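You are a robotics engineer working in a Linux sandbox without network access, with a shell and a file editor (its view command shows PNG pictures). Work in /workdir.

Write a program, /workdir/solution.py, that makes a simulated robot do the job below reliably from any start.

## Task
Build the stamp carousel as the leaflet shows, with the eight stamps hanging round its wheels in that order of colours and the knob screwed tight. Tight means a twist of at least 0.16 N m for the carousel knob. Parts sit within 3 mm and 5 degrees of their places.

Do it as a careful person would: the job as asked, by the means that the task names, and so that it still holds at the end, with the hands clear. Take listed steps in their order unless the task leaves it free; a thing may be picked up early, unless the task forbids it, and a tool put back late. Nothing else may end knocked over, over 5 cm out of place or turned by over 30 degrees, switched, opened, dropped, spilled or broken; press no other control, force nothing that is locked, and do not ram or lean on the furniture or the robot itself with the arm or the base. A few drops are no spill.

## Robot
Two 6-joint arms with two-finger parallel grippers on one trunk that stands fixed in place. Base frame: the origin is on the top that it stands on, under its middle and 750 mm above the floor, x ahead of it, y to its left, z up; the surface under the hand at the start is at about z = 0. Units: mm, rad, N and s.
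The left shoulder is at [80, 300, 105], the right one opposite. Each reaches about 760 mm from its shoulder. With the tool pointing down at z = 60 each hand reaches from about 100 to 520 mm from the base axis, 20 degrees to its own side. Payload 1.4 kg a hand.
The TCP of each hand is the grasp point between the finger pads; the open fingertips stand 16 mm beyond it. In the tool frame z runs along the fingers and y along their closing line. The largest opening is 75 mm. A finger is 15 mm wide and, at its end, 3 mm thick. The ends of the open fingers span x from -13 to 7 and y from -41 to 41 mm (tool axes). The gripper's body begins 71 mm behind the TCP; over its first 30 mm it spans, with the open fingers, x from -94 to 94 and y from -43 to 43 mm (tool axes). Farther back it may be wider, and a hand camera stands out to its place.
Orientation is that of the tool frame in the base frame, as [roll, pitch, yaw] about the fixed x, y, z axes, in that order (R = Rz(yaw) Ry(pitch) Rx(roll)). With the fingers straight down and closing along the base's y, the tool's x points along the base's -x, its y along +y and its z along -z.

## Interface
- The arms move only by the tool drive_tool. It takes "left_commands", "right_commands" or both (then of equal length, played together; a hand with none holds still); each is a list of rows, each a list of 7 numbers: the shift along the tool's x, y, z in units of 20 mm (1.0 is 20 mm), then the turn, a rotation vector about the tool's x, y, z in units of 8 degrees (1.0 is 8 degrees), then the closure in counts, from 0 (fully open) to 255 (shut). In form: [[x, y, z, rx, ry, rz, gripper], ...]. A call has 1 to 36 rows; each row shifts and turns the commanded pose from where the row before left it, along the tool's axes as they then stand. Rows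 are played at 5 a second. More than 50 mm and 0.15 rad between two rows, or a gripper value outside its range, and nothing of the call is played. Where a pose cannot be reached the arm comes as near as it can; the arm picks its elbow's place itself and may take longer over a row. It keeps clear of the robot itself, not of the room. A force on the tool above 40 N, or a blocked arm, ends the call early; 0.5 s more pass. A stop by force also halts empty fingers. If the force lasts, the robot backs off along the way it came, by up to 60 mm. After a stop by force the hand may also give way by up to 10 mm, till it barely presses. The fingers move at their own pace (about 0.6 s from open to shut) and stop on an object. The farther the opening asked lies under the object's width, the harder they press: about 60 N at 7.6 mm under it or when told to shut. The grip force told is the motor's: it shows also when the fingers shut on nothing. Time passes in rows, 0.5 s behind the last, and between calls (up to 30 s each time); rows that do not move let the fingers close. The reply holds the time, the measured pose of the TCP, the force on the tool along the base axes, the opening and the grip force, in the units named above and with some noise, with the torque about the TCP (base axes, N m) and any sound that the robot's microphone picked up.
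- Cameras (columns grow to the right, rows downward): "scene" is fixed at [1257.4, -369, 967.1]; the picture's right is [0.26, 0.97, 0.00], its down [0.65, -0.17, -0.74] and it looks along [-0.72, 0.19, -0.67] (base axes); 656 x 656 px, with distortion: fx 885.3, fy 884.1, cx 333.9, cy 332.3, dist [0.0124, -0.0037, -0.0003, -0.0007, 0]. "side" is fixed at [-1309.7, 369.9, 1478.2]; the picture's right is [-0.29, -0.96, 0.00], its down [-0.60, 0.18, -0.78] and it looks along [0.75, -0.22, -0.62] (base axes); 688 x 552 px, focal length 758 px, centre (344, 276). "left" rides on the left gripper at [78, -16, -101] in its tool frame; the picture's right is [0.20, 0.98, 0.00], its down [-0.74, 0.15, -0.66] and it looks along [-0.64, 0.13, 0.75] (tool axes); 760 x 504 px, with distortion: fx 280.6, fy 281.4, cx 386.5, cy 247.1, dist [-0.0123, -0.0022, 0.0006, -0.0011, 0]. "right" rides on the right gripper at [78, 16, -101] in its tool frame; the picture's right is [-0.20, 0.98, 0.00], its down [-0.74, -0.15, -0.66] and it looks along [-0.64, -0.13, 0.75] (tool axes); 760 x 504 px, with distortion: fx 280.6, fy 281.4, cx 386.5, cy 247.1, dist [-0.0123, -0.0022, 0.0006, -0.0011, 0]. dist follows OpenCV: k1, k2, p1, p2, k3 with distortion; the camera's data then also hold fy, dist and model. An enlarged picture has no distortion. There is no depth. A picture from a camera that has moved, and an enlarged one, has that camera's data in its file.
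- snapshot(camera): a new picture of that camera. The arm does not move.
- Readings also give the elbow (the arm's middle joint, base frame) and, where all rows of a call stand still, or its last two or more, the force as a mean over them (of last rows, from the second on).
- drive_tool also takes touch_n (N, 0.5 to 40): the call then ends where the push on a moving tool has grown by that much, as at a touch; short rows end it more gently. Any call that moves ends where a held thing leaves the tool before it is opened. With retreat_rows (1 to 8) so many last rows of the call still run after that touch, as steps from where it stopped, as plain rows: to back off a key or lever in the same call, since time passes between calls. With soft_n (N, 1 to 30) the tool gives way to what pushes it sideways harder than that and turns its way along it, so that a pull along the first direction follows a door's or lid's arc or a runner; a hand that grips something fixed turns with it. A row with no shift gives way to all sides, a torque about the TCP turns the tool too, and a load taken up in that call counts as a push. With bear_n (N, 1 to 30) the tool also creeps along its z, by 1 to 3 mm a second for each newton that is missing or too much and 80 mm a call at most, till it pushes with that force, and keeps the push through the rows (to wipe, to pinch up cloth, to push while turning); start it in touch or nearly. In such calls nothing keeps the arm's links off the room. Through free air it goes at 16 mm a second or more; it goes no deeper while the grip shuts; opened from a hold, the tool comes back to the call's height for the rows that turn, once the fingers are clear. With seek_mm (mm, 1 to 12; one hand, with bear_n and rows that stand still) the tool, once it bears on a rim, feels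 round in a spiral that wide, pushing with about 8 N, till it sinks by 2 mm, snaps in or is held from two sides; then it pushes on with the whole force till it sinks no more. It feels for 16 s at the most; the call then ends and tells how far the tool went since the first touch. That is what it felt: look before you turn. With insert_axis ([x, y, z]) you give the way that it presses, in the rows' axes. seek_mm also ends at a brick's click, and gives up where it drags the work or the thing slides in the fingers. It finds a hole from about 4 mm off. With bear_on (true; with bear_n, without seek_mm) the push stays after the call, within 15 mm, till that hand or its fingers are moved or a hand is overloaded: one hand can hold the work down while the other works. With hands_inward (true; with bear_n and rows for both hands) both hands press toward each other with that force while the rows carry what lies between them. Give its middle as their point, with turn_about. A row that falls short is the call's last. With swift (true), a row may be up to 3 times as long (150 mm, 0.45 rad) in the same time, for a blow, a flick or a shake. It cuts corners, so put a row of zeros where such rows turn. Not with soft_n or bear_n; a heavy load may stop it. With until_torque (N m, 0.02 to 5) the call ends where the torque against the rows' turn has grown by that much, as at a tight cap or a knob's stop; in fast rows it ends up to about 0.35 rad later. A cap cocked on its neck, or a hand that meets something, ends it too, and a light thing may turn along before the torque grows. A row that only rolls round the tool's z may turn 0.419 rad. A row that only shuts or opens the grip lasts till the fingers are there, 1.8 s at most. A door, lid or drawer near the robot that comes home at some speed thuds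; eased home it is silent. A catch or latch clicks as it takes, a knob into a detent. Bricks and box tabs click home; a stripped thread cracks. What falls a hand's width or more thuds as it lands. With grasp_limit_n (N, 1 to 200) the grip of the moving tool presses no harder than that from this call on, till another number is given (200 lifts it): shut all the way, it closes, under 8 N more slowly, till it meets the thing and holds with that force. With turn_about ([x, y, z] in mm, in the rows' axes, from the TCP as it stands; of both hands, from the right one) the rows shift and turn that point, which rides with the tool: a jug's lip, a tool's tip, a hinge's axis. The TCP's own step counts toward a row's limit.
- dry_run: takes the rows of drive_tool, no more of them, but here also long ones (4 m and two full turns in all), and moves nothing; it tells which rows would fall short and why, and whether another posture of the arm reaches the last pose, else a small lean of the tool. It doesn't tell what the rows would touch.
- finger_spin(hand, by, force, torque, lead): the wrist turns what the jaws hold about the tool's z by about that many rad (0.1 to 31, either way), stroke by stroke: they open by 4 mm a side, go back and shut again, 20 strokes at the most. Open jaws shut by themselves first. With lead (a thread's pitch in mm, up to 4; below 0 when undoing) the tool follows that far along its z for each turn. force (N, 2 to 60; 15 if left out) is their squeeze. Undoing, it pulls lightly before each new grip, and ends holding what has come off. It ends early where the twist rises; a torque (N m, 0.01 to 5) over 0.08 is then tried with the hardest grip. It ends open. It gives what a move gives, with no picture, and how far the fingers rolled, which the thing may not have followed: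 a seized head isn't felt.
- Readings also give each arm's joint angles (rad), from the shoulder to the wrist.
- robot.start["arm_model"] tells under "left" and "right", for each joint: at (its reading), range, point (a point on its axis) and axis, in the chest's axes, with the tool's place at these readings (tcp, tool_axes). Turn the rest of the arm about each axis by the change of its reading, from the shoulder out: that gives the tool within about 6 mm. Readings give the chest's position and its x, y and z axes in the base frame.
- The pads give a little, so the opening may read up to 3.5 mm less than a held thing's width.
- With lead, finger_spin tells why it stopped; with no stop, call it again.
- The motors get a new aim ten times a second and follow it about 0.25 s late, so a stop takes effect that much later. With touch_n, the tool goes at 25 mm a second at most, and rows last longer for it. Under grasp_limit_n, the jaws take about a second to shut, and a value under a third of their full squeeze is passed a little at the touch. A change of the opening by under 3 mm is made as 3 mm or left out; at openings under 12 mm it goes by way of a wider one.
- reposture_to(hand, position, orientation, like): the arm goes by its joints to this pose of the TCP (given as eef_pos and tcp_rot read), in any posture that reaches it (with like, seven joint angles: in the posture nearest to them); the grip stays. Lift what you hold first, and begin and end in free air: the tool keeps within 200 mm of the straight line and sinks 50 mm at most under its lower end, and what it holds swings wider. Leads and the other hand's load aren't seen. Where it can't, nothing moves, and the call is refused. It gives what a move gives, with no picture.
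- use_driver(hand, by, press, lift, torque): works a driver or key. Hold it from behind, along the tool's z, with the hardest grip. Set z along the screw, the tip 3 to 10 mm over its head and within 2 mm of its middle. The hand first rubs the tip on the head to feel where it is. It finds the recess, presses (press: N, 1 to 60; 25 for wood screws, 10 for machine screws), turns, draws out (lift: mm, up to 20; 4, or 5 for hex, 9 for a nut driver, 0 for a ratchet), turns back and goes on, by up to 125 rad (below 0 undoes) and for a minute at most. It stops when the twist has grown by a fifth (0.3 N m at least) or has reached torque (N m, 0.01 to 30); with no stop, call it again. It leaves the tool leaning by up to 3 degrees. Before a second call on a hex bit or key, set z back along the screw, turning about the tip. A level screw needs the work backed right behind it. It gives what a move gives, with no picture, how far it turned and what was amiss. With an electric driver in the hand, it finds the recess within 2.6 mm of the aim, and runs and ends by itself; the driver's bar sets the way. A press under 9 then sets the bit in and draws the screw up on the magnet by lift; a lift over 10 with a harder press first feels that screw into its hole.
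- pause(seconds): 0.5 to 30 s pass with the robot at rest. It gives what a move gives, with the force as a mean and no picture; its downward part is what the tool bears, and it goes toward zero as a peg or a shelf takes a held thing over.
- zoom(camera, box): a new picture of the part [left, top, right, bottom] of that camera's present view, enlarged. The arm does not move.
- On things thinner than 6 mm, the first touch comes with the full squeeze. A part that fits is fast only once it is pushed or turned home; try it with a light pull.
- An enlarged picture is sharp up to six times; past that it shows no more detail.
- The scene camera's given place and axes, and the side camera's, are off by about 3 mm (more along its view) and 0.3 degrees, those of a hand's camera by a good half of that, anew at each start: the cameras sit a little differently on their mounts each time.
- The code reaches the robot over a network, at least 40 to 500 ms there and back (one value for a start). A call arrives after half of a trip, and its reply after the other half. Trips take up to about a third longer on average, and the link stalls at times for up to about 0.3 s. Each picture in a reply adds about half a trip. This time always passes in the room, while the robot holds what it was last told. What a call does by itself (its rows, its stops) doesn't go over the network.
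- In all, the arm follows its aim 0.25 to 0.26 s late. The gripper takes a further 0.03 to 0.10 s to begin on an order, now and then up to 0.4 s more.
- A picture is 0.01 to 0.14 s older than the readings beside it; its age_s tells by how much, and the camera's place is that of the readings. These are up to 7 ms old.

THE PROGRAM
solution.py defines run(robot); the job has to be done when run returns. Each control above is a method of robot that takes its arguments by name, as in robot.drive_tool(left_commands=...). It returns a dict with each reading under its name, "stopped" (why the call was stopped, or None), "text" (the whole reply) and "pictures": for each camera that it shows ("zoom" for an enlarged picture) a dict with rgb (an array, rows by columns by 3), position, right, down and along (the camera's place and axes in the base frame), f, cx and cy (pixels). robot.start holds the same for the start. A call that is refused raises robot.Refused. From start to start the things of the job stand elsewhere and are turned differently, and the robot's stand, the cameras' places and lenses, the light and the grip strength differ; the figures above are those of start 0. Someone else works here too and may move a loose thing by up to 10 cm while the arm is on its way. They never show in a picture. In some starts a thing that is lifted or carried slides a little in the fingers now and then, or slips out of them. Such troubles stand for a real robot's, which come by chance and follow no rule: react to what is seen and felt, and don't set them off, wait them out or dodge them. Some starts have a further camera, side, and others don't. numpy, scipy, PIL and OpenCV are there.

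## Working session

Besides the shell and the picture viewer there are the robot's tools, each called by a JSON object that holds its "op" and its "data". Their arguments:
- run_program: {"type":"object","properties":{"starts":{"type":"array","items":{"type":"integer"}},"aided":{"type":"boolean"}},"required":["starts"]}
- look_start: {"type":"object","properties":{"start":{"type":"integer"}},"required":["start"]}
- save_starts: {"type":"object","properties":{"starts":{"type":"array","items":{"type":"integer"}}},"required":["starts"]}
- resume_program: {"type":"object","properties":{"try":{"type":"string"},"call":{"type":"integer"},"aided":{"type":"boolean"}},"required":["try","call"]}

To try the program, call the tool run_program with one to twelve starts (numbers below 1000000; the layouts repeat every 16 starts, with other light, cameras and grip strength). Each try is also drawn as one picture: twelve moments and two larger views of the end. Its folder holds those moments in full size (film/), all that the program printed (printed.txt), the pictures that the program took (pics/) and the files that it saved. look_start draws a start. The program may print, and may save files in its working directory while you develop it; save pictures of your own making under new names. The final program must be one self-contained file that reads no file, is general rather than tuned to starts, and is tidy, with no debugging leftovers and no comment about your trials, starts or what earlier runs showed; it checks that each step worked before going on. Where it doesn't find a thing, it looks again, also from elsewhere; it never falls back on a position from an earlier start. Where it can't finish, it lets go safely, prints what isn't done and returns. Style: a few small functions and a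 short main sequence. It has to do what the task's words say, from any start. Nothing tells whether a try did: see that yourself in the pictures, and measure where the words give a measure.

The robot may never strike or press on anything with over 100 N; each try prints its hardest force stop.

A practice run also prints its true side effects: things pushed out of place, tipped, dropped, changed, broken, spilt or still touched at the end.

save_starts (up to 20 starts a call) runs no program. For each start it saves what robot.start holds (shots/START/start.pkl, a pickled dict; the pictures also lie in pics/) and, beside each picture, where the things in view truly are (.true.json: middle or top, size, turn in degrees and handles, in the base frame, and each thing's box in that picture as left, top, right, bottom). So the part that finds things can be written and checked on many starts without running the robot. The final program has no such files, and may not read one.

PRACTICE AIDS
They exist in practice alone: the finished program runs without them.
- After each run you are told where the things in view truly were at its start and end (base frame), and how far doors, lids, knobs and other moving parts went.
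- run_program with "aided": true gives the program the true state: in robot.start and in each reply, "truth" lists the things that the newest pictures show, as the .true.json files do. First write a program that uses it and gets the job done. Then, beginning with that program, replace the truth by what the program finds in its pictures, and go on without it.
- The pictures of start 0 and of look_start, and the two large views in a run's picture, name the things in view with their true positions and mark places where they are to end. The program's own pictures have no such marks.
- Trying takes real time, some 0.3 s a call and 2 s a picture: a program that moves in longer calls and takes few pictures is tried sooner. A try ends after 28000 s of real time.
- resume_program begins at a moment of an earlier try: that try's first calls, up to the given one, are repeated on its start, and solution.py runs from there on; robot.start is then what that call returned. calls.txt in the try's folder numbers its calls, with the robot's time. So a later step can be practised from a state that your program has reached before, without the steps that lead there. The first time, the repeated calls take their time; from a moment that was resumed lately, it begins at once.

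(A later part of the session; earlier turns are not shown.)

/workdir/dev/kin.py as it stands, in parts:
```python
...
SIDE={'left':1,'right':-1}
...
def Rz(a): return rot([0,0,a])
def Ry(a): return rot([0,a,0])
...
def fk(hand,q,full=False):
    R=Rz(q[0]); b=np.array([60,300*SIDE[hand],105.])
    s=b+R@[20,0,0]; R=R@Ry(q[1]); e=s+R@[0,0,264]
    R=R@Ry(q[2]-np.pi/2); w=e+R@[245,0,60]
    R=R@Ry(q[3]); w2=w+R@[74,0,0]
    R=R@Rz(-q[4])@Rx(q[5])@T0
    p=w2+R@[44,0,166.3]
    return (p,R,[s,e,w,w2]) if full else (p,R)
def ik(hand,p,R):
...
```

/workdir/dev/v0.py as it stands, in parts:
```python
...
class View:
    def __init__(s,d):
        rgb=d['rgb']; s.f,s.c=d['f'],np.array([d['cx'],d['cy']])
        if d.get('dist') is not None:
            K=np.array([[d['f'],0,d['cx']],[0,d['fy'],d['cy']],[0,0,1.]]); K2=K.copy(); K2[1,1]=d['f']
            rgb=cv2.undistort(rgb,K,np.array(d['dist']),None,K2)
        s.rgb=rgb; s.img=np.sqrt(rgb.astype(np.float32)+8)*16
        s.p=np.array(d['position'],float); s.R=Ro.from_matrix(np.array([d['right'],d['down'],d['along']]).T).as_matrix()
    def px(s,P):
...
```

View /tmp/a.png

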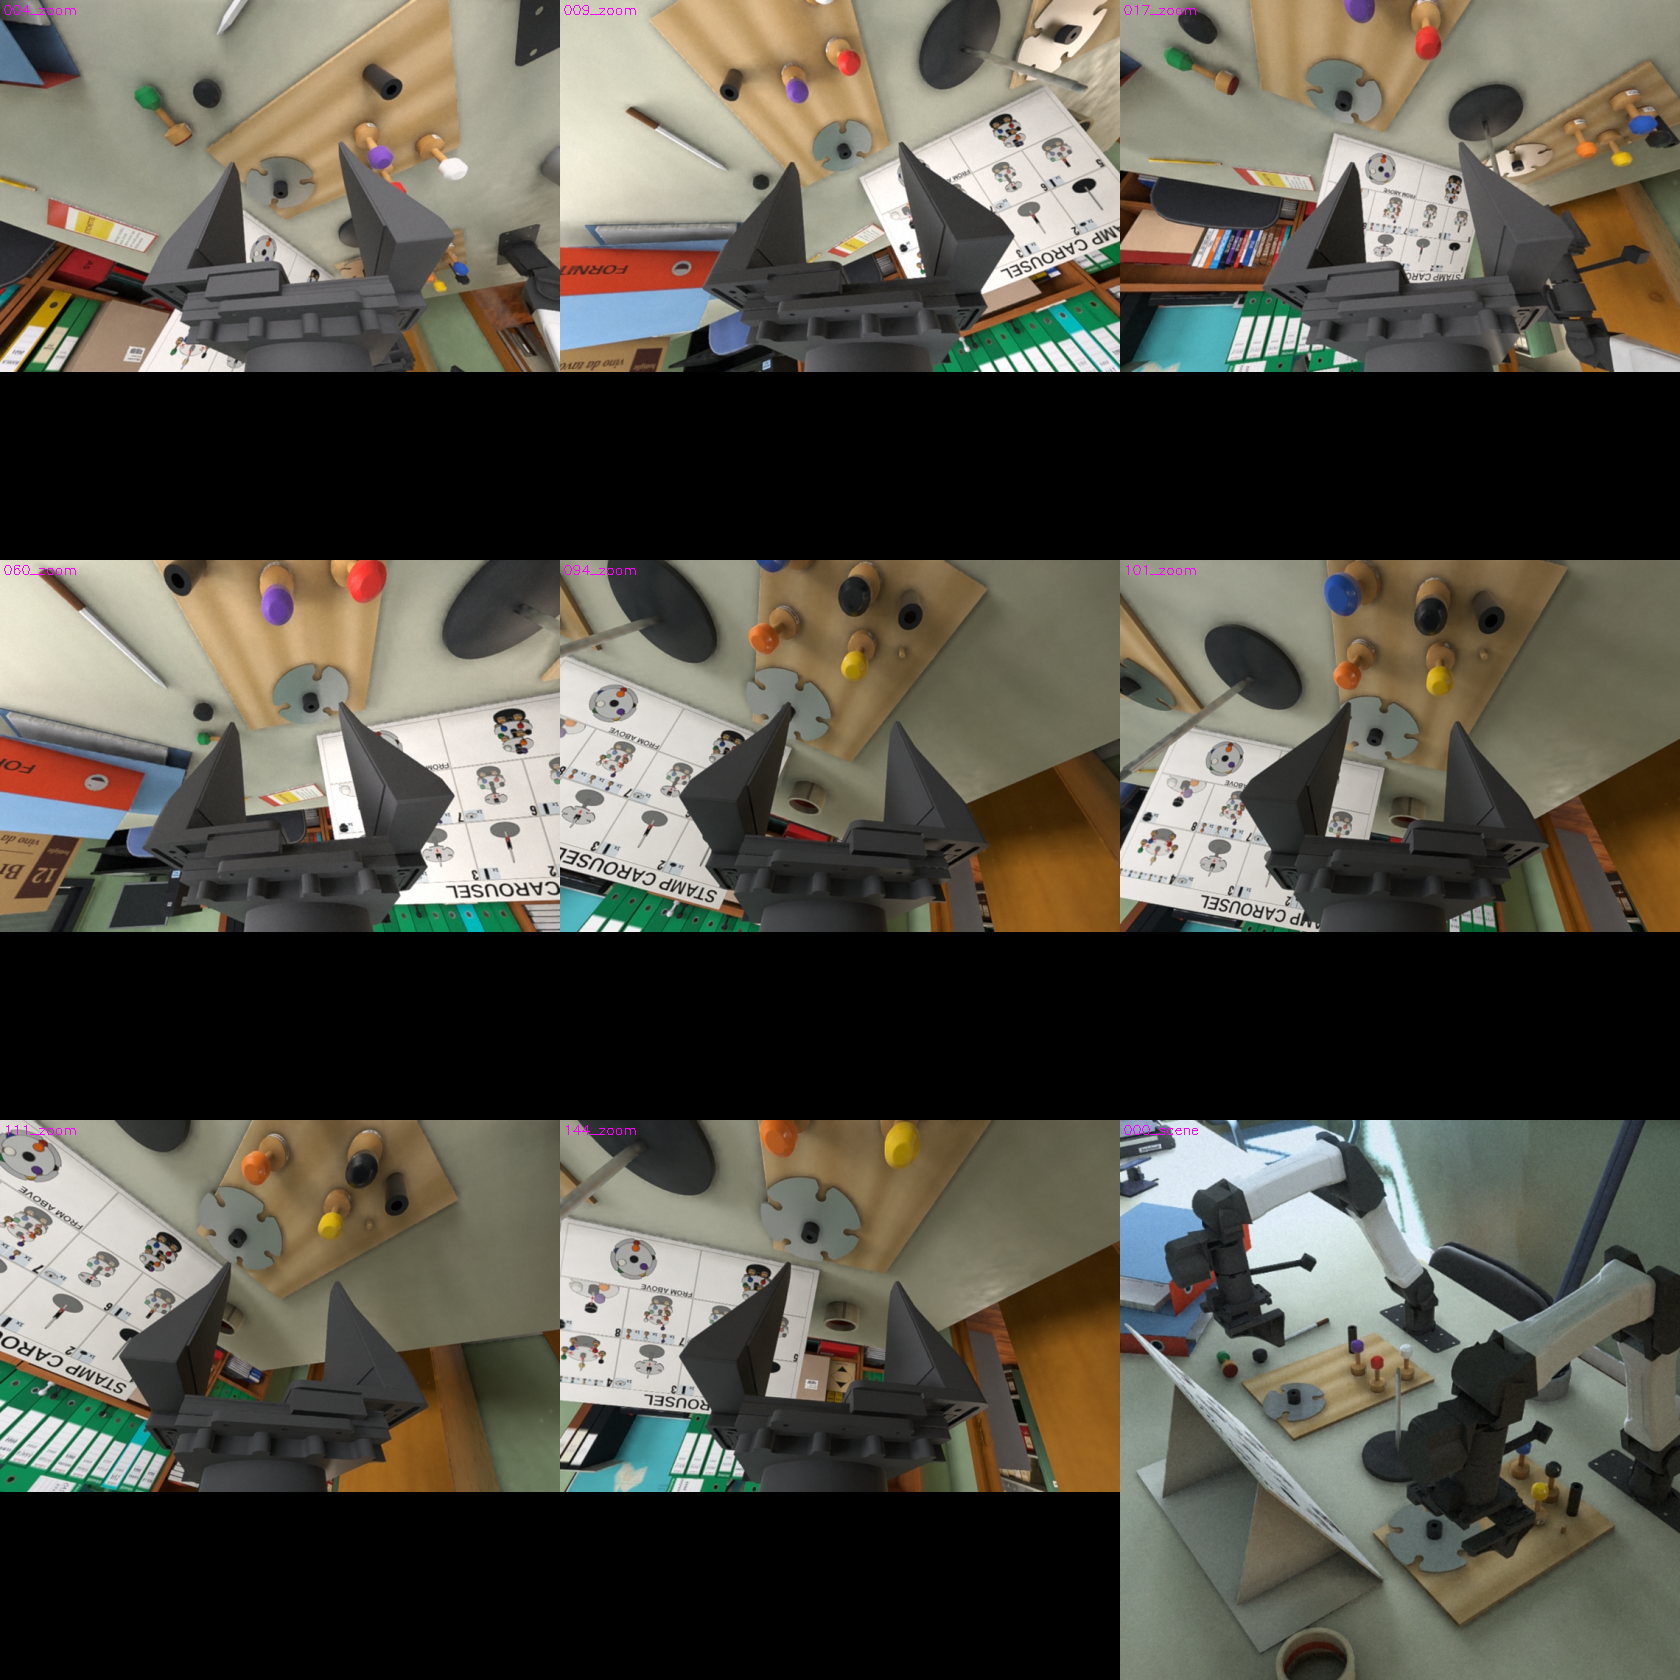

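```bash
cd /workdir/dev; cat > vis.py <<'EOF'
import numpy as np, cv2, json
from scipy.spatial.transform import Rotation as Ro
from scipy.ndimage import gaussian_filter1d
np.set_printoptions(precision=2,suppress=True,linewidth=160)
def rot(v): return Ro.from_rotvec(v).as_matrix()
def unit(v): return v/np.linalg.norm(v,axis=-1,keepdims=True)
def frame(R=np.eye(3),p=(0,0,0)):
    T=np.eye(4); T[:3,:3]=R; T[:3,3]=p; return T
def apply(T,P): return np.asarray(P)@T[:3,:3].T+T[:3,3]
inv=np.linalg.inv
def twist(x,c):
    R=rot(x[3:]); return frame(R,c+x[:3]-R@c)
class Shape:
    def __init__(s,profile,marks=(),slots=0):
        s.profile=np.array(profile,float); s.marks=marks; s.slots=slots
        s.height=s.profile[-1,1]; s.radius=s.profile[:,0].max()
    def radius_at(s,h):
        pr=s.profile; return np.interp(h,pr[:,1]+1e-4*np.arange(len(pr)),pr[:,0],left=0,right=0)
    def hides(s,P,eye):
        X=P[:,None]+unit(eye-P)[:,None]*np.geomspace(0.5,2.2*s.radius+20,36)[:,None]
        r=np.hypot(X[...,0],X[...,1])+0.06
        return ((r<s.radius_at(X[...,2]-0.05))&(r<s.radius_at(X[...,2]+0.05))).any(1)
    def contour(s,eye,step):
        pr=np.vstack([[0,0],s.profile,[0,s.height]]); az=np.arctan2(eye[1],eye[0]); rho=np.hypot(*eye[:2])
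        d=np.diff(pr,axis=0); P=[];T=[]
        def ring(r,h):
            a=np.linspace(0,2*np.pi,int(np.clip(2*np.pi*r/step,10,120)),endpoint=False)
            return a,np.c_[r*np.cos(a+az),r*np.sin(a+az),h+0*a],np.c_[-np.sin(a+az),np.cos(a+az),0*a]
        for i,(r,h) in enumerate(pr[1:-1]):
            a,p,t=ring(r,h)
            front=[dh*(rho*np.cos(a)-r)-dr*(eye[2]-h)>0 for dr,dh in d[i:i+2]]
            k=front[0]!=front[1]
            if s.slots and r==s.radius: k&=(abs(np.sin((a+az)*s.slots/2))*2/s.slots*r>11)&(h==0)
            P.append(p[k]);T.append(t[k])
        for r,h in s.marks:
            a,p,t=ring(r,h); P.append(p);T.append(t)
        for (r,h),(dr,dh) in zip(pr,d):
            c=(r+dr/dh*(eye[2]-h))/rho if dh>0 else 2
            if abs(c)<1:
                n=int(np.clip(np.hypot(dr,dh)/step,1,60)); t=(np.arange(n)+.5)[:,None]/n
                for a in (az+np.arccos(c),az-np.arccos(c)):
                    e=np.array([np.cos(a),np.sin(a),0]); v=e*dr+[0,0,dh]
                    P.append(e*r+[0,0,h]+t*v); T.append(np.tile(unit(v),(n,1)))
        if s.slots:
            p,t=s.disc_edge(step); P.append(p);T.append(t)
        P,T=np.vstack(P),np.vstack(T); k=~s.hides(P,eye)
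        return P[k],T[k]
    def disc_edge(s,step):
        R=s.radius; a=np.linspace(np.pi,0.93,8); b=np.linspace(np.arcsin(10.25/R),np.pi/s.slots,14)
        half=np.r_[R-18+6.5*np.exp(1j*a),R-8+5.2j,R*np.exp(1j*b)]
        L=np.r_[0,np.cumsum(abs(np.diff(half))*np.where(np.arange(len(half)-1)<9,1.8,1))]
        n=max(int(L[-1]/max(step,1.5)),4); u=(np.arange(n)+.5)*L[-1]/n
        z=np.interp(u,L,half); t=np.interp(u+.01,L,half)-z
        turn=np.exp(2j*np.pi*np.arange(s.slots)/s.slots)[:,None]
        z,t=[(np.r_[w,w.conj()]*turn).ravel() for w in (z,t/abs(t))]
        return np.c_[z.real,z.imag,4+0*z.real],np.c_[t.real,t.imag,0*z.real]
def wheel(R,n): return Shape([(R,0),(R,4),(12,4),(12,22)],[(12,4),(4.3,22)],n)
STAMP=Shape([(13,0),(13,2.2),(15,2.2),(15,15.2),(4.5,19.3),(4.5,44.7),(12,51.7),(12,64),(6.9,69)],[(4.5,44.7)])
TUBE=Shape([(9,0),(9,55)],[(4.3,0),(4.3,55)])
KNOB=Shape([(7.8,0),(7.8,8.2),(14,8.2),(14,20.3),(8.5,24)])
FOOT=Shape([(60,0),(60,10),(4,16),(4,171),(3,172),(3,180.5),(2,182)],[(4,16)])
LARGE,SMALL=wheel(70,5),wheel(56,3)
class View:
    def __init__(s,d,T=None):
        s.rgb=d['rgb']; s.f,s.c=d['f'],np.array([d['cx'],d['cy']]); s.size=np.array(s.rgb.shape[1::-1])
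        s.img=np.sqrt(s.rgb.astype(np.float32)+6)*16
        s.T=frame(Ro.from_matrix(np.array([d['right'],d['down'],d['along']]).T).as_matrix(),d['position']) if T is None else T
        s.fields={}; s.mask=np.ones(s.rgb.shape[:2],np.uint8)
    def px(s,P):
        Q=(np.asarray(P,float)-s.T[:3,3])@s.T[:3,:3]
        return s.f*Q[...,:2]/np.maximum(Q[...,2:],1)+s.c
    def ray(s,u):
        u=np.asarray(u,float); return unit(np.concatenate([(u-s.c)/s.f,np.ones(u.shape[:-1]+(1,))],-1)@s.T[:3,:3].T)
    def at(s,u,z):
        d=s.ray(u); return s.T[:3,3]+d*((z-s.T[2,3])/d[...,2:])
    def sees(s,U):
        k=((U>3)&(U<s.size-4)).all(-1); V=np.where(k[...,None],U,0).astype(int)
        return k&(s.mask[V[...,1],V[...,0]]>0)
    def field(s,blur):
        if blur not in s.fields:
            g=cv2.GaussianBlur(s.img,(0,0),1.0); gx,gy=cv2.Sobel(g,-1,1,0)/8,cv2.Sobel(g,-1,0,1)/8
            xx,yy,xy=[(a*b).sum(2) for a,b in ((gx,gx),(gy,gy),(gx,gy))]
            Z=np.dstack([xx-yy,2*xy])/(xx+yy+25)[...,None]*s.mask[...,None]
            Z=cv2.GaussianBlur(Z,(0,0),blur)*max(1,blur/1.5); Z[[0,-1]]=0; Z[:,[0,-1]]=0
            s.fields[blur]=Z[...,0]+1j*Z[...,1]
        return s.fields[blur]
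    def outline(s,things,step_px=4):
        P=[];T=[]
        for shape,pose in things:
            eye=apply(inv(pose),s.T[:3,3]); p,t=shape.contour(eye,step_px*np.linalg.norm(eye)/s.f)
            P.append(apply(pose,p)); T.append(t@pose[:3,:3].T)
        own=np.repeat(np.arange(len(P)),[len(p) for p in P]); P,T=np.vstack(P),np.vstack(T)
        k=(P-s.T[:3,3])@s.T[:3,2]>20
        P,T,own=P[k],T[k],own[k]
        U=s.px(P); t=unit(s.px(P+0.01*T)-U+1e-12)
        return P,U,np.c_[t[:,1],-t[:,0]]
    def score(s,U,N,blur):
        Z=s.field(blur); x=np.clip(np.rint(U[...,0]),0,s.size[0]-1).astype(int); y=np.clip(np.rint(U[...,1]),0,s.size[1]-1).astype(int)
        return (Z[y,x]*(N[...,0]-1j*N[...,1])**2).real.mean(-1)
    def edges(s,U,N,reach):
        o=np.arange(-reach-3,reach+3.01,0.5); Tn=np.c_[-N[:,1],N[:,0]]; rows=[]
        for t in (-1.5,0,1.5):
            G=(U[:,None]+N[:,None]*o[:,None]+Tn[:,None]*t).astype(np.float32)
            rows.append(cv2.remap(s.img,G[...,0],G[...,1],cv2.INTER_LINEAR,borderMode=cv2.BORDER_REPLICATE))
        g=np.linalg.norm(gaussian_filter1d(sum(rows)/3,1.6,axis=1,order=1),axis=2)*2
        across=np.linalg.norm(gaussian_filter1d(rows[2]-rows[0],1.6,axis=1),axis=2)/3
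        a,b,c=g[:,5:-7],g[:,6:-6],g[:,7:-5]; o=o[6:-6]
        w=np.sqrt(b)*np.exp(-0.7*(o/reach)**2)*((b>=a)&(b>=c)&(b>1.5)&(b>1.5*across[:,6:-6]))
        i,k=np.arange(len(U)),w.argmax(1); a,b,c=a[i,k],b[i,k],c[i,k]
        return o[k]+0.25*(a-c)/np.minimum(a-2*b+c,-1e-6),np.where(w[i,k]>0,b*b/(b*b+16),0)
def align(views,things,centre,sigma,reaches=(6,4,3,2,2)):
    x=np.zeros(6); prior=np.diag(1/np.asarray(sigma,float)**2)
    for reach in reaches:
        M=twist(x,centre); J=[];r=[];w=[]
        for v in views:
            P,U,N=v.outline([(s,M@T) for s,T in things]); k=v.sees(U)
            if not k.any(): continue
            P,U,N=P[k],U[k],N[k]; off,wt=v.edges(U,N,reach)
            G=np.stack([((v.px(P+0.01*e)-U)*N).sum(1)*100 for e in np.eye(3)],1)
            J.append(np.c_[G,np.cross(P-centre-x[:3],G)]); r.append(off); w.append(wt)
        if not J: return np.eye(4),0,prior
        J,r,w=np.vstack(J),np.concatenate(r),np.concatenate(w); dx=np.zeros(6)
        for scale in (reach/2,reach/3,reach/4,reach/4):
            W=w/(1+((r-J@dx)/scale)**2)**2; H=J.T@(J*W[:,None])
            dx=np.linalg.solve(H+prior,J.T@(W*r)-prior@x)
        x=x+dx
    return twist(x,centre),np.mean((abs(r-J@dx)<1)&(w>0.2)),H
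def draw(v,things,out=None,col=(255,0,255)):
    im=v.rgb[...,::-1].copy() if out is None else out
    for u in v.outline(things)[1]:
        if abs(u).max()<5000: cv2.circle(im,tuple(int(x*16) for x in u),10,col,-1,cv2.LINE_AA,4)
    return im
def load(f):
    d=json.load(open(f[:-4]+'.json')); d['rgb']=cv2.imread(f)[...,::-1].copy(); return View(d)
def truth(s):
    import glob
    th={}
    for f in glob.glob(f'/workdir/shots/{s%16}/pics/*.true.json'):
        for t in json.load(open(f))['things']: th[(t['name'],tuple(t['centre']))]=t
    out=[]
    for t in th.values():
        n=t['name']; sh={'carousel foot':FOOT,'spacer tube':TUBE,'large stamp wheel':LARGE,'small stamp wheel':SMALL,'carousel knob':KNOB}.get(n,STAMP if n.endswith('stamp') else None)
        if sh is None or t['tilt']: continue
        out.append((sh,frame(rot([0,0,np.radians(t['yaw'])]),[*t['centre'][:2],t['foot_top_z'][0]])))
    return out
EOF
cat > c1.py <<'EOF'
from vis import *
import pickle,sys,itertools
run=sys.argv[1]; log=pickle.load(open(f'../runs/{run}/log.pkl','rb')); things=truth(12)
# slots: rotate so slot is on +x (yaw convention test)
for i,(s,T) in enumerate(things):
    if s.slots: things[i]=(s,T@frame(rot([0,0,np.pi/s.slots*0+float(sys.argv[2])])))
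ims=[]
for i,e in enumerate(log):
    v=View(e['pic']); v.mask[330:]=0; c=v.T[:3,3].copy(); T0=v.T.copy()
    P,U,N=v.outline(things,6); k=v.sees(U); P,N=P[k],N[k]
    g=np.radians(np.arange(-8,8.1,1)); W=np.array(list(itertools.product(g,g,g)))
    Rs=Ro.from_rotvec(W).as_matrix()
    sc=v.score(v.px((P-c)@Rs.transpose(0,2,1)+c),N,4)
    best=None
    for j in np.argsort(-sc)[:6]:
        M=frame(Rs[j],c-Rs[j]@c)
        M2,q,H=align([v],[(s,M@T) for s,T in things],c,[20]*3+[.1]*3,(10,8,6,4,3,2,2))
        if best is None or q>best[0]: best=(q,M2@M,H)
    q,M,H=best; v.T=inv(M)@v.T; e['true']=v.T; e['q']=q; e['read']=T0; e['H']=H
    print(i,e['h'],f'{q:.2f}',v.T[:3,3]-c,np.degrees(Ro.from_matrix(T0[:3,:3].T@v.T[:3,:3]).as_rotvec()))
    if i in (0,2,36,39): ims.append(draw(v,things))
cv2.imwrite('/tmp/a.png',np.vstack([np.hstack(ims[:2]),np.hstack(ims[2:])]))
pickle.dump(log,open(f'../runs/{run}/log2.pkl','wb'))
EOF
time python3 c1.py 006_start28 1.5708
```

```text
0 right 0.55 [ 0.98 -0.35  1.21] [1.   0.54 2.  ]
1 right 0.60 [-0.28 -0.62  0.79] [ 1.3  -1.31 -1.25]
2 right 0.60 [ 0.84 -1.76  1.48] [ 1.97 -1.37  0.2 ]
3 right 0.66 [-0.76 -0.98  0.7 ] [ 1.87 -1.06 -0.7 ]
4 right 0.54 [ 0.84 -3.21  0.64] [ 2.41 -0.29  1.3 ]
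5 right 0.53 [ 1.24 -4.93  0.39] [ 2.66 -0.32  0.26]
6 right 0.61 [0.13 0.87 0.64] [ 1.65 -1.39 -1.07]
7 right 0.63 [-0.89  4.7   3.48] [ 2.06 -0.68 -0.5 ]
8 right 0.52 [ 1.49 -1.87  1.92] [2.2  0.04 1.61]
9 right 0.59 [-0.08 -1.46  3.58] [ 1.6  -1.14 -0.44]
10 right 0.56 [2.29 0.7  2.3 ] [ 2.54 -1.66 -0.35]
11 right 0.58 [ 3.19 -0.95  2.67] [ 2.   -1.56 -0.38]
12 right 0.56 [1.86 2.04 2.01] [ 1.68 -0.81  0.16]
13 right 0.48 [ 2.   -0.14  1.23] [2.01 0.83 1.35]
14 right 0.49 [ 1.24 -1.3   3.06] [ 2.09 -0.49  1.13]
15 right 0.58 [-0.3   2.44 -0.1 ] [ 1.97 -0.1   0.88]
16 right 0.56 [ 0.18 -2.23 -0.63] [ 2.36 -0.47 -0.13]
17 right 0.53 [ 2.25 -0.36  2.62] [1.74 0.06 1.27]
18 right 0.54 [-0.3  -0.55  1.97] [ 2.4  -0.35  0.98]
19 right 0.54 [1.23 1.08 2.91] [ 2.03 -0.31  0.57]
20 right 0.60 [ 0.38 -4.2  -0.51] [ 2.13 -1.04 -0.3 ]
21 right 0.52 [-0.45  3.01  3.12] [ 2.27 -0.6  -0.55]
22 right 0.56 [ 1.71 -3.01  0.31] [ 2.17 -1.    0.02]
23 right 0.57 [ 1.2  -2.98  1.99] [ 2.22 -1.14 -0.12]
24 right 0.56 [ 0.77 -2.44  0.59] [ 2.14 -0.72 -0.2 ]
25 right 0.56 [ 1.1  -1.88  0.79] [ 2.2  -0.65 -0.05]
26 right 0.57 [ 1.   -3.4   0.58] [ 2.15 -0.79  0.07]
27 right 0.56 [ 1.13 -3.06  0.86] [ 2.19 -0.83  0.09]
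28 right 0.57 [ 0.88 -2.85  0.52] [ 2.14 -0.83  0.03]
29 right 0.57 [ 1.25 -2.49  1.49] [ 2.19 -1.04 -0.01]
30 right 0.55 [ 1.48 -2.93  0.79] [ 2.2  -0.83  0.04]
31 right 0.58 [ 0.39 -2.16  0.98] [ 2.18 -0.66 -0.07]
32 right 0.58 [ 1.36 -3.36  0.74] [ 2.18 -0.84  0.04]
33 right 0.58 [ 1.1 -2.4  1.5] [ 2.22 -1.08 -0.01]
34 right 0.57 [ 0.32 -1.46  1.52] [ 2.21 -0.84 -0.13]
35 left 0.48 [-7.98 -0.05 -2.43] [-6.51 -0.19 -1.79]
36 left 0.58 [-10.5   -1.49  -7.32] [-6.8  -0.99 -0.48]
37 left 0.63 [-12.02 -12.04  -7.27] [-5.87 -0.28 -3.62]
38 left 0.24 [-0.26 -2.18 -2.24] [ 4.46  1.18 -9.01]
39 left 0.60 [-10.71  -4.43  -8.04] [-6.93 -0.46 -0.71]
40 left 0.63 [-9.55 -7.22 -1.89] [-6.48 -1.4  -1.18]
41 left 0.61 [-10.12  -2.21  -3.06] [-5.76 -2.88 -1.85]
42 left 0.51 [-7.17 -6.85  3.15] [-3.29 -2.32 -5.59]
43 left 0.64 [-9.4  -4.09 -1.93] [-5.62 -2.79 -2.53]
44 left 0.39 [ -5.95 -10.51  -1.48] [-4.94  1.09 -5.22]
45 left 0.53 [-15.16  -5.71   0.71] [-3.53  5.79  1.72]
46 left 0.60 [-10.1   -5.47  -4.92] [-6.77  1.07 -0.15]
47 left 0.53 [-6.51 -7.7  -0.01] [-3.73 -2.17 -5.29]
48 left 0.51 [-8.13 -5.01 -0.21] [-4.15  1.62  4.65]
49 left 0.60 [-10.39  -8.83  -4.8 ] [-6.6  -0.03 -1.39]
50 left 0.51 [-7.91  0.14 -2.18] [-5.85 -1.74 -2.64]
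51 left 0.57 [-9.33 -1.82 -5.29] [-6.82 -0.3   0.48]
52 left 0.46 [-12.78   2.44   2.71] [-3.57 -6.03 -3.33]
53 left 0.59 [-9.85 -6.97 -6.57] [-6.58 -0.69 -2.36]
54 left 0.31 [ 3.14 -0.68  0.29] [ 0.73  4.01 -3.48]
55 left 0.59 [-10.52  -3.12  -6.81] [-6.71 -0.37  0.49]
56 left 0.54 [-9.15 -1.64 -2.5 ] [-5.14 -2.97 -3.28]
57 left 0.58 [-8.62 -6.55 -2.57] [-6.48 -0.24 -1.84]
58 left 0.57 [-8.55 -5.99 -2.65] [-6.62 -0.27 -1.43]
59 left 0.57 [-8.6  -5.92 -3.01] [-6.57 -0.34 -1.87]
60 left 0.61 [-8.74 -7.55 -2.94] [-6.39 -0.44 -2.04]
61 left 0.57 [-8.63 -7.58 -2.87] [-6.48 -0.41 -1.76]
62 left 0.60 [-8.8  -7.41 -2.55] [-6.56 -0.48 -1.79]
63 left 0.59 [-8.95 -7.27 -2.54] [-6.52 -0.37 -1.72]
64 left 0.60 [-8.89 -7.13 -3.09] [-6.6  -0.43 -1.73]
65 left 0.58 [-8.7  -7.13 -2.73] [-6.54 -0.46 -1.75]
66 left 0.55 [-8.89 -6.83 -3.06] [-6.62 -0.38 -1.65]
67 left 0.57 [-8.03 -6.73 -2.25] [-6.53 -0.24 -1.83]
68 left 0.62 [-8.83 -7.05 -3.  ] [-6.54 -0.46 -2.03]
69 left 0.60 [-8.99 -6.83 -3.08] [-6.55 -0.46 -1.74]
real	0m56.075s
user	0m52.973s
sys	0m2.789s
```

View /tmp/a.png

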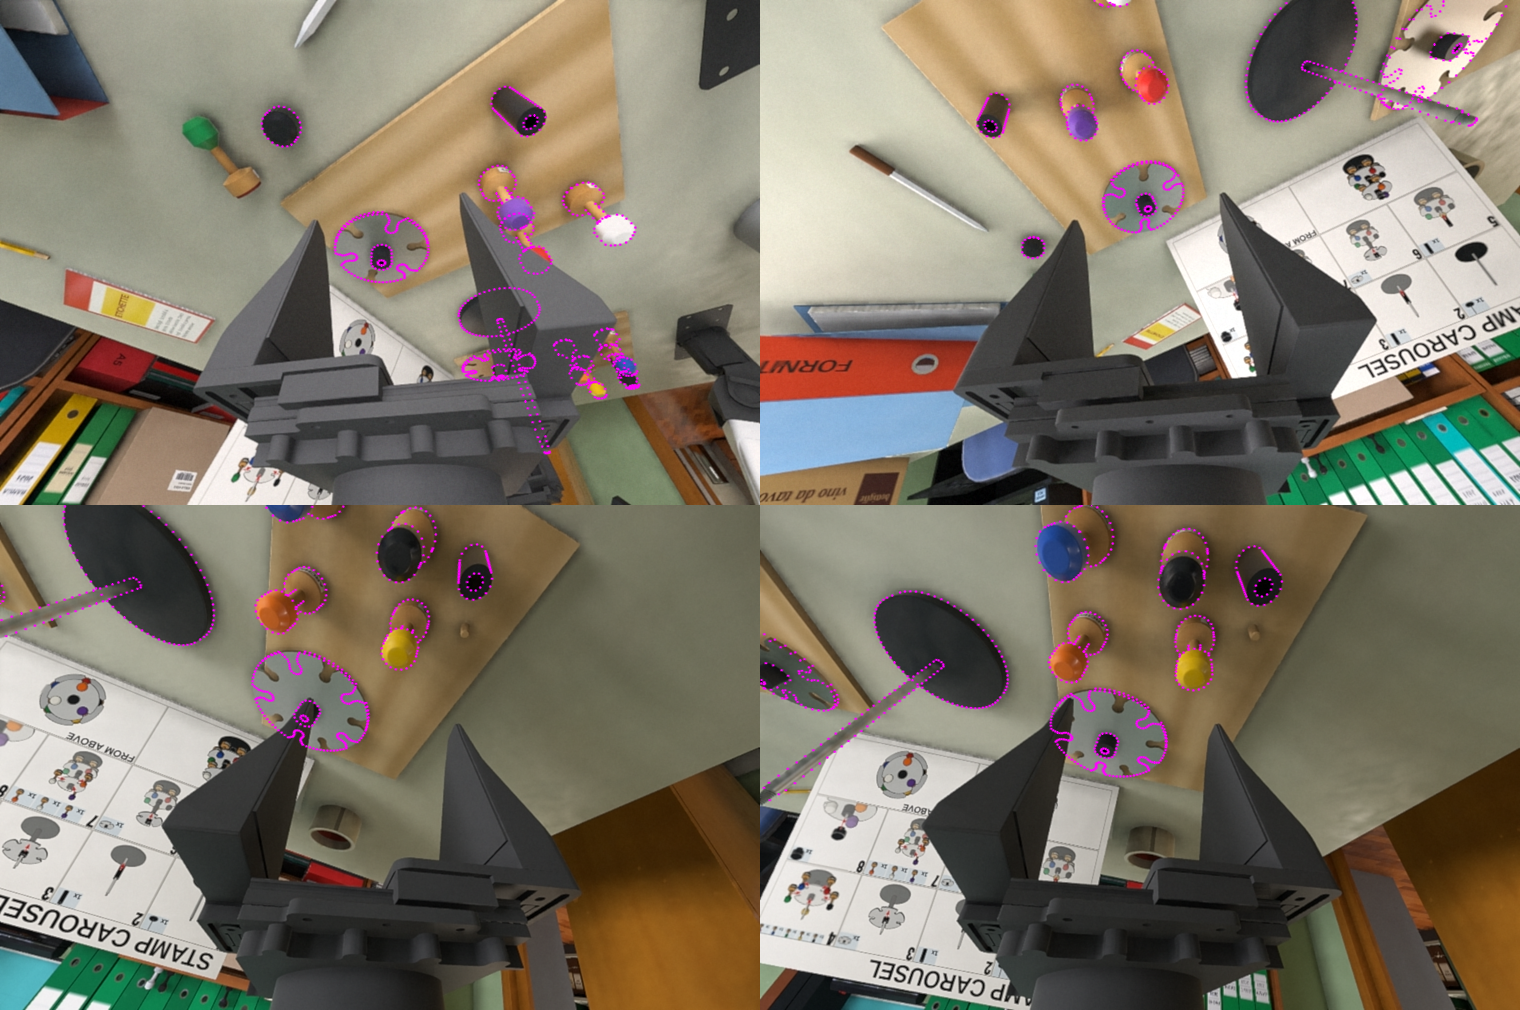

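```bash
cd /workdir/dev; (OMP_NUM_THREADS=1 python3 c1.py 006_start28 -1.5708 >/dev/null &  OMP_NUM_THREADS=1 python3 c1.py 006_start12 -1.5708 > /dev/null; wait); cat > c2.py <<'EOF'
from vis import *
from kin import *
import pickle
from scipy.optimize import least_squares
def torque(h,q):
    # gravity moments of lumped masses about each joint
    p,R,(s,e,w,w2)=fk(h,q,True); y=Rz(q[0])@[0,1,0]
    pts=[((s+e)/2,1.2),((e+w)/2,1.0),((w+w2)/2,0.7),(w2+R@[0,0,70],0.8)]
    ax=[(s,y,0),(e,y,1),(w,y,2),(w2,-(Rz(q[0])@Ry(q[1]+q[2]+q[3]-np.pi/2))[:,2],3)]
    t=[sum(np.cross((P-c)/1000,[0,0,-9.81*m])@a for P,m in pts[i:]) for c,a,i in ax]
    return np.array([0,*t,np.cross([0.01,0,0]@R.T,[0,0,-9.81*.8])@R[:,2]])
for run in ('006_start12','006_start28'):
  log=pickle.load(open(f'../runs/{run}/log2.pkl','rb'))
  for h in SIDE:
    L=[e for e in log if e['h']==h and e['q']>0.5]
    mount=np.mean([inv(frame(*pose(e['r'],h)[::-1]))@e['read'] for e in L],0); mount[:3,:3]=Ro.from_matrix(mount[:3,:3]).as_matrix()
    Q=[ik(h,*[(e['read']@inv(mount))[:3,3],(e['read']@inv(mount))[:3,:3]]) for e in L]
    TQ=[torque(h,q) for q in Q]
    LAG=[ik(h,*e['cmd'])-q for e,q in zip(L,Q)]
    def err(x,mode):
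        out=[]
        for e,q,t,lag in zip(L,Q,TQ,LAG):
            dq=x[:6].copy()
            if mode>0: dq=dq+x[12:18]*t
            if mode>1: dq=dq+x[18:24]*np.tanh(lag/0.003)
            if mode>2: dq=dq+x[24:30]*np.sin(q)+x[30:36]*np.cos(q)
            T=frame(*fk(h,q+dq)[::-1])@mount@frame(rot(x[9:12]),x[6:9])
            D=T@inv(e['true']); c=e['true'][:3,3]
            out.append(np.r_[apply(D,c)-c,Ro.from_matrix(D[:3,:3]).as_rotvec()])
        return np.array(out)
    for mode in range(4):
        sig=np.r_[[.1]*6,[2]*3,[.004]*3,[.05]*6,[.02]*6,[.05]*12]
        o=least_squares(lambda x:np.r_[(err(x,mode)*[1,1,1,250,250,250]).ravel(),x/sig*.7],np.zeros(36),loss='soft_l1'); x=o.x; E=err(x,mode)
        print(run,h,len(L),'mode',mode,'res mm',E[:,:3].std(0),'deg',np.degrees(E[:,3:].std(0)))
        print('     off',np.degrees(x[:6]),'mnt',x[6:9],np.degrees(x[9:12]),*([ 'sag',np.degrees(x[12:18])] if mode else []),*(['lag',np.degrees(x[18:24])] if mode>1 else []),*(['sc',np.degrees(x[24:36])] if mode>2 else []))
  print(mount.round(4).tolist())
EOF
python3 c2.py
```

```text
006_start12 left 34 mode 0 res mm [1.24 3.67 2.39] deg [0.23 0.4  0.18]
     off [-1.81 -5.33  4.78 -5.64 -1.7  -2.73] mnt [-3.24  2.7  -7.24] [-0.2   0.29  0.45]
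006_start12 left 34 mode 1 res mm [1.01 3.6  1.44] deg [0.26 0.34 0.18]
     off [-2.26 -7.51  6.52 -5.37 -2.01 -3.13] mnt [-2.49  3.01 -4.97] [-0.1   0.23  0.32] sag [ 0.    0.46 -0.34  0.29  1.26  0.99]
006_start12 left 34 mode 2 res mm [0.95 3.65 1.44] deg [0.26 0.34 0.15]
     off [-2.33 -7.38  6.23 -5.35 -2.02 -3.18] mnt [-2.34  3.11 -4.93] [-0.14  0.22  0.3 ] sag [ 0.    0.44 -0.29  0.3   1.11  0.41] lag [-0.11  0.02 -0.07 -0.02 -0.06  0.01]
006_start12 left 34 mode 3 res mm [0.84 3.49 1.35] deg [0.23 0.35 0.16]
     off [ -2.31 -11.74   7.72  -4.42  -1.26  -3.74] mnt [-2.13  3.27 -5.35] [-0.07  0.23  0.3 ] sag [-0.    1.4  -0.95 -0.2   0.44  1.32] lag [-0.17  0.02 -0.04  0.02 -0.05 -0.01] sc [ 0.82 -7.67  2.12 -1.31 -0.21 -0.15  0.18 -0.56  0.55  1.18 -0.8   0.59]
006_start12 right 35 mode 0 res mm [0.63 2.22 1.86] deg [0.23 0.23 0.21]
     off [-0.15  1.21 -0.66  1.52 -0.48  0.06] mnt [-0.89  1.55 -0.65] [ 0.23 -0.1  -0.05]
006_start12 right 35 mode 1 res mm [0.62 2.28 1.46] deg [0.23 0.22 0.21]
     off [-0.15  1.59 -3.63  1.61 -0.49  0.06] mnt [-0.87  1.21 -0.33] [ 0.19 -0.07 -0.03] sag [ 0.   -0.08  0.55  0.09 -0.76  1.13]
006_start12 right 35 mode 2 res mm [0.61 2.09 1.46] deg [0.23 0.22 0.18]
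     off [-0.13  1.63 -3.63  1.4  -0.48  0.04] mnt [-0.84  1.65 -1.15] [ 0.18 -0.06 -0.02] sag [-0.   -0.08  0.58  0.22 -1.12  0.15] lag [-0.21 -0.01  0.02  0.06 -0.07 -0.11]
006_start12 right 35 mode 3 res mm [0.49 1.81 1.43] deg [0.23 0.18 0.18]
     off [ 1.14  0.16 -5.41 -0.2   0.55  0.21] mnt [-0.78  2.81 -2.92] [ 0.19 -0.05 -0.02] sag [-0.    0.16  1.    0.62 -0.78 -1.02] lag [-0.16 -0.03  0.    0.04 -0.07 -0.08] sc [-1.23 -1.73 -0.04  1.5   0.13 -0.15 -1.07  0.32 -0.16 -1.6  -1.04 -0.23]
[[-0.2038, -0.7374, -0.6439, 78.0324], [0.979, -0.1529, -0.1347, 15.8997], [0.0008, -0.6579, 0.7531, -101.3678], [0.0, 0.0, 0.0, 1.0]]
006_start28 left 34 mode 0 res mm [0.95 3.4  2.36] deg [0.16 0.29 0.17]
     off [-1.41 -5.17  4.62 -5.86 -1.67 -2.  ] mnt [-1.46  4.15 -6.79] [-0.22  0.29  0.33]
006_start28 left 34 mode 1 res mm [0.82 3.33 1.5 ] deg [0.19 0.25 0.17]
     off [-1.77 -6.97  6.53 -5.68 -1.94 -2.33] mnt [-0.76  4.37 -4.95] [-0.15  0.21  0.21] sag [ 0.    0.39 -0.38  0.45  0.89  0.61]
006_start28 left 34 mode 2 res mm [0.78 3.4  1.46] deg [0.19 0.25 0.12]
     off [-1.78 -6.83  6.66 -5.66 -1.96 -2.35] mnt [-0.63  4.33 -5.14] [-0.15  0.2   0.19] sag [ 0.    0.37 -0.41  0.35  0.92  0.54] lag [-0.11  0.01 -0.04 -0.04 -0.03 -0.  ]
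006_start28 left 34 mode 3 res mm [0.67 3.2  1.37] deg [0.17 0.27 0.13]
     off [-2.49 -9.57  6.03 -4.79 -1.25 -2.92] mnt [-0.42  3.83 -4.78] [-0.08  0.22  0.2 ] sag [-0.    0.92 -0.73 -0.17  0.28  2.24] lag [-0.18  0.02 -0.02 -0.01 -0.03 -0.03] sc [ 0.76 -4.48  2.23 -0.93 -0.19 -0.15  0.92 -0.1   0.53  1.   -0.74  0.58]
006_start28 right 35 mode 0 res mm [0.56 2.25 1.71] deg [0.21 0.25 0.21]
     off [-0.28  1.   -0.7   1.68 -0.44  0.33] mnt [-2.16  0.31  1.99] [ 0.29 -0.04  0.03]
006_start28 right 35 mode 1 res mm [0.54 2.3  1.43] deg [0.22 0.22 0.21]
     off [-0.29  1.33 -3.52  1.77 -0.41  0.33] mnt [-2.09 -0.24  2.51] [ 0.27 -0.    0.06] sag [ 0.   -0.07  0.51  0.3  -0.29  1.4 ]
006_start28 right 35 mode 2 res mm [0.57 1.91 1.39] deg [0.22 0.21 0.16]
     off [-0.27  1.29 -3.68  1.43 -0.4   0.3 ] mnt [-2.03  0.79  1.47] [0.25 0.01 0.07] sag [ 0.   -0.06  0.6   0.43 -0.51 -0.59] lag [-0.23 -0.01  0.03  0.09 -0.06 -0.12]
006_start28 right 35 mode 3 res mm [0.42 1.75 1.43] deg [0.22 0.18 0.17]
     off [-0.15 -1.44 -3.5  -1.65 -0.72  0.37] mnt [-2.03  1.92 -0.14] [0.26 0.01 0.08] sag [ 0.    0.28  0.71  0.79 -0.76 -1.56] lag [-0.2  -0.03  0.01  0.04 -0.05 -0.1 ] sc [-0.52 -2.62 -0.4   2.88 -0.15 -0.12 -0.04  1.05 -0.17 -0.83  0.33 -0.08]
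[[-0.204, -0.7387, -0.6424, 77.2007], [0.979, -0.1538, -0.1339, 16.5749], [0.0001, -0.6563, 0.7545, -101.2543], [0.0, 0.0, 0.0, 1.0]]
```

```bash
cd /workdir/dev; cat > c3.py <<'EOF'
from vis import *
from kin import *
import pickle
np.set_printoptions(precision=1,suppress=True,linewidth=200,formatter={'float':lambda x:f'{x:6.1f}'})
for run in ('006_start12',):
  log=pickle.load(open(f'../runs/{run}/log2.pkl','rb'))
  for h in SIDE:
    L=[e for e in log if e['h']==h and e['q']>0.5]
    mount=np.mean([inv(frame(*pose(e['r'],h)[::-1]))@e['read'] for e in L],0); mount[:3,:3]=Ro.from_matrix(mount[:3,:3]).as_matrix()
    rows=[]
    for e in L[:23]:
        A=e['read']@inv(mount); B=e['true']@inv(mount); q=ik(h,A[:3,3],A[:3,:3]); qt=ik(h,B[:3,3],B[:3,:3]); Y=Rz(q[0]).T
        rows.append((q[0],np.degrees(q),A[:3,3],B[:3,3]-A[:3,3],np.degrees(Y@Ro.from_matrix(B[:3,:3]@A[:3,:3].T).as_rotvec()),np.degrees(qt-q)))
    for r in sorted(rows,key=lambda r:r[0]): print(*r[1:])
    print()
EOF
python3 c3.py
```

```text
[ -36.8   -7.2  105.9   80.1  -15.4  -26.8] [ 238.2  197.8  148.8] [  -7.0  -17.5    1.1] [   1.5   -6.5    1.0] [  -5.6   -3.9    2.5   -3.1   -2.2   -6.8]
[ -27.3   10.9   70.7   84.1  -23.2  -48.1] [ 373.1  177.9  220.0] [  -4.6  -14.1    9.4] [   1.1   -6.5    1.2] [  -3.4   -4.5    4.1   -4.3   -2.5   -4.5]
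[ -23.9   -7.7   97.5   81.4   -2.7  -11.3] [ 264.2  208.6  183.4] [  -4.4  -12.1    5.0] [   1.4   -6.4    1.4] [  -4.3   -5.0    3.1   -4.0   -2.7   -5.3]
[ -22.0    4.9   95.5   66.1  -15.0  -59.7] [ 368.2  182.5  139.8] [  -2.5  -11.0    9.7] [   1.2   -6.5    1.4] [  -3.0   -5.1    4.3   -4.6   -2.5   -3.9]
[ -19.4    4.1   88.2   82.0  -14.5  -57.2] [ 332.3  210.1  172.9] [  -1.6  -10.9    5.9] [   1.4   -6.6    1.3] [  -3.1   -5.0    4.2   -4.5   -2.2   -4.3]
[ -18.9   -0.1  102.6   70.4  -14.4   54.5] [ 344.5  283.2  147.4] [  -7.0   -7.0    7.4] [   1.6   -6.6    1.4] [  -2.9   -5.8    4.6   -4.3   -2.5   -4.1]
[ -18.3   -6.3   97.6   84.6   -7.1  -19.6] [ 264.2  238.8  178.9] [  -3.2  -10.7    3.7] [   1.5   -6.5    1.0] [  -3.9   -5.2    3.2   -3.7   -2.3   -4.7]
[ -18.3  -10.6   95.5   77.2    7.8  -20.7] [ 279.7  187.4  208.2] [  -4.0   -9.3    9.0] [   1.4   -6.2    1.6] [  -4.0   -5.3    2.9   -4.2   -3.6   -4.7]
[ -18.2  -17.3  113.8   70.7   29.4   39.9] [ 242.3  180.2  154.4] [  -4.4   -5.4    5.5] [   1.5   -5.8    1.6] [  -3.4   -6.5    3.5   -5.0   -3.1   -4.8]
[ -16.1   -7.8  102.9   70.8   -3.8  -16.3] [ 301.2  229.3  160.8] [  -3.1   -8.8    8.0] [   1.3   -6.2    1.4] [  -3.3   -5.4    3.2   -3.7   -2.8   -4.1]
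[ -14.6   -0.9  103.8   67.8  -22.4  -36.8] [ 332.8  269.6  132.2] [  -2.5   -8.5    6.6] [   1.3   -6.6    1.3] [  -2.8   -5.3    4.0   -3.7   -2.2   -4.0]
[ -13.3   -8.7  104.0   70.4   -3.7  -13.1] [ 300.9  243.9  159.3] [  -3.1   -8.1    8.2] [   1.4   -6.3    1.2] [  -3.3   -5.6    3.3   -3.6   -2.9   -3.8]
[ -13.1   -5.7   94.8   84.2   -2.4    2.6] [ 278.3  258.2  187.8] [  -3.8   -7.8    4.7] [   1.6   -6.4    1.0] [  -3.3   -5.7    3.6   -4.1   -2.5   -3.9]
[ -13.0   -6.7  107.4   77.1    6.4  -10.4] [ 255.4  227.8  140.8] [  -2.4   -6.2    1.5] [   1.7   -6.4    1.3] [  -2.8   -6.2    4.1   -4.6   -2.3   -4.0]
[  -8.0    5.3   89.4   80.8  -25.5  -47.7] [ 345.9  302.5  167.6] [   0.6   -5.8    6.8] [   0.6   -6.0    1.0] [  -1.5   -4.4    3.2   -3.6   -1.0   -2.7]
[  -7.5  -18.6  110.4   74.4    5.8  -37.6] [ 257.5  230.0  169.2] [  -2.1   -5.5    8.0] [   1.5   -6.3    1.3] [  -3.3   -5.8    2.4   -3.1   -2.9   -3.9]
[  -4.7   -3.8   98.1   84.5   11.5   -3.7] [ 268.7  246.7  172.8] [  -2.9   -3.0    1.4] [   1.7   -6.2    1.1] [  -1.9   -6.2    4.2   -4.8   -2.1   -2.9]
[  -3.2  -14.5  107.2   76.4   13.1   -3.6] [ 260.2  248.6  169.7] [  -2.7   -1.5    5.2] [   1.5   -6.2    1.5] [  -1.8   -6.2    3.2   -3.8   -2.4   -2.9]
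[  -3.0  -12.8  104.0   78.0    9.9  -34.2] [ 272.6  235.9  181.1] [  -2.0   -3.0    6.5] [   1.6   -6.3    1.1] [  -2.2   -5.8    2.9   -3.7   -2.5   -2.9]
[  -1.7  -10.4  108.9   77.7   10.2  -13.2] [ 255.1  254.9  149.6] [  -2.2   -1.4    2.2] [   1.8   -6.4    1.2] [  -1.7   -6.4    3.7   -4.1   -2.3   -2.8]
[   0.4   -4.0   98.1   78.5    0.4  -42.5] [ 309.4  270.7  168.4] [  -1.2   -1.5    6.0] [   1.4   -6.4    1.2] [  -1.3   -5.9    3.9   -4.4   -1.9   -2.2]
[   3.9  -16.3  109.6   74.8   -0.5  -29.5] [ 266.7  294.0  160.8] [  -2.0    0.1    7.4] [   1.4   -6.4    1.1] [  -1.3   -6.1    2.8   -3.1   -2.1   -2.0]
[   5.3  -17.0  103.3   82.6   -5.3  -11.7] [ 246.2  323.8  189.1] [  -2.8    0.0    7.1] [   1.2   -6.5    1.1] [  -1.1   -5.8    2.4   -2.9   -1.8   -1.9]

[  -5.0  -15.0   96.2   83.3    2.4   -2.8] [ 265.1 -327.0  213.6] [  -2.1    3.1   -0.2] [   1.2    2.5    0.2] [  -0.2    1.7   -1.4    2.2   -1.3   -0.1]
[  -4.4    5.1   85.1   83.1  -12.5    2.7] [ 334.6 -282.9  187.9] [  -2.9    2.5    0.5] [   0.9    1.8   -0.1] [  -0.1    0.9   -0.8    1.7   -0.9    0.2]
[   3.0   -1.9  101.7   77.2   -0.9  -65.1] [ 318.4 -323.9  144.4] [  -1.5   -0.4    1.4] [   0.5    2.0   -0.5] [  -0.4    1.6   -1.9    2.3   -0.5    0.2]
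[   3.2    3.3   83.4   76.0   14.2   18.2] [ 368.5 -310.4  202.2] [  -3.6    5.9    0.7] [   0.4    2.4   -0.2] [   0.9    1.8   -2.4    3.4   -0.1    1.2]
[   3.7   -2.9  104.5   73.9    0.0   -5.5] [ 293.7 -289.4  135.3] [  -2.5    1.9    1.2] [   0.6    2.0   -0.2] [   0.0    1.3   -1.3    2.0   -0.6    0.3]
[   7.5    3.4   85.0   73.5   12.9   17.2] [ 373.6 -283.5  195.4] [  -3.8    4.9    0.2] [   0.4    2.6   -0.1] [   0.8    1.9   -2.5    3.4   -0.1    1.0]
[   7.5    0.6   88.9   69.9    4.1   46.3] [ 378.6 -237.9  193.9] [  -3.8    3.1   -1.0] [   0.4    2.4    0.3] [   0.4    1.5   -1.8    2.7   -0.4    0.3]
[   7.5   18.6   75.4   79.9   -5.9   43.3] [ 397.0 -208.0  159.7] [  -2.7    1.2    2.9] [   0.6    2.2    0.2] [  -0.0    1.7   -2.8    3.3   -0.6   -0.2]
[   8.0  -27.5  112.0   77.3    2.9   42.9] [ 236.3 -253.5  182.6] [  -3.3    1.5   -1.1] [   0.9    2.3    0.4] [  -0.3    1.4   -0.8    1.6   -1.0   -0.4]
[   8.2   -8.9  104.5   70.0    1.8  -37.8] [ 316.7 -295.7  161.4] [  -2.5    0.7   -1.1] [   0.6    2.3   -0.0] [  -0.2    1.6   -1.4    2.1   -0.7   -0.0]
[   9.3  -21.8  110.1   76.9   -6.2  -30.7] [ 248.4 -273.4  174.2] [  -2.1   -1.8   -0.7] [   0.5    2.3   -0.4] [  -0.9    1.6   -1.0    1.8   -0.5   -0.3]
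[  11.9   12.5   69.2   79.5   -9.4  -15.3] [ 397.2 -212.6  216.6] [  -3.5   -0.7   -0.9] [   0.3    2.6   -0.1] [  -0.2    1.8   -2.4    3.1   -0.3    0.0]
[  12.2  -12.2   95.4   82.2   -8.9   24.0] [ 266.6 -210.9  213.3] [  -2.6   -1.6    0.0] [   0.5    2.4   -0.3] [  -0.6    1.5   -1.2    2.2   -0.5   -0.2]
[  13.3    5.3   83.4   78.6   15.0   53.0] [ 369.4 -236.0  190.2] [  -2.9    1.2   -0.4] [   0.5    2.5   -0.1] [   0.1    1.8   -2.2    2.9   -0.5    0.3]
[  15.7   14.6   86.0   81.4   10.2    2.5] [ 343.3 -248.8  138.1] [  -1.6    2.8    1.6] [  -0.2    1.7   -0.5] [   0.5    1.6   -2.0    2.3    0.1    1.1]
[  15.8   -8.4  103.3   71.0    4.5   16.0] [ 299.4 -233.2  161.4] [  -2.4   -2.2   -1.6] [   0.4    2.3   -0.3] [  -0.6    1.5   -1.0    1.9   -0.5   -0.2]
[  16.6  -23.9  123.6   52.2    7.4    2.1] [ 294.3 -250.7  132.7] [  -2.9   -2.1   -4.6] [   0.4    2.4   -0.0] [  -0.6    1.4   -0.5    1.4   -0.6   -0.4]
[  21.0   -6.8  102.4   80.9   -0.6   27.8] [ 252.1 -202.6  160.8] [  -1.1   -1.8    1.3] [   0.4    2.3   -0.2] [  -0.6    1.7   -1.5    2.1   -0.4   -0.4]
[  21.2    4.1   89.1   71.7    5.2   15.9] [ 349.1 -191.4  171.4] [  -2.1   -2.2   -0.1] [   0.6    2.9   -0.5] [  -0.5    2.2   -2.6    3.3   -0.5    0.1]
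[  22.3   15.3   83.0   84.6   10.1  -40.6] [ 355.3 -241.0  153.0] [  -0.6   -1.4    2.5] [  -0.0    1.9   -0.7] [  -0.3    1.8   -2.4    2.7    0.0    0.5]
[  25.7  -20.6  105.8   73.9    5.3   22.4] [ 252.9 -205.9  192.7] [  -3.0   -3.7   -2.8] [   0.5    2.4   -0.2] [  -1.0    1.1   -0.5    1.7   -0.7   -0.6]
[  26.3  -16.2   96.2   78.2  -11.6  -28.9] [ 261.7 -186.1  222.1] [  -1.6   -5.3   -3.4] [   0.1    2.5   -0.3] [  -1.2    1.3   -0.6    2.0   -0.3   -0.8]
[  34.1  -15.0   99.8   70.6    3.1   -6.8] [ 275.1 -171.5  205.9] [  -1.4   -5.9   -4.1] [   0.3    2.6   -0.1] [  -1.3    1.1   -0.4    1.8   -0.7   -1.0]
```

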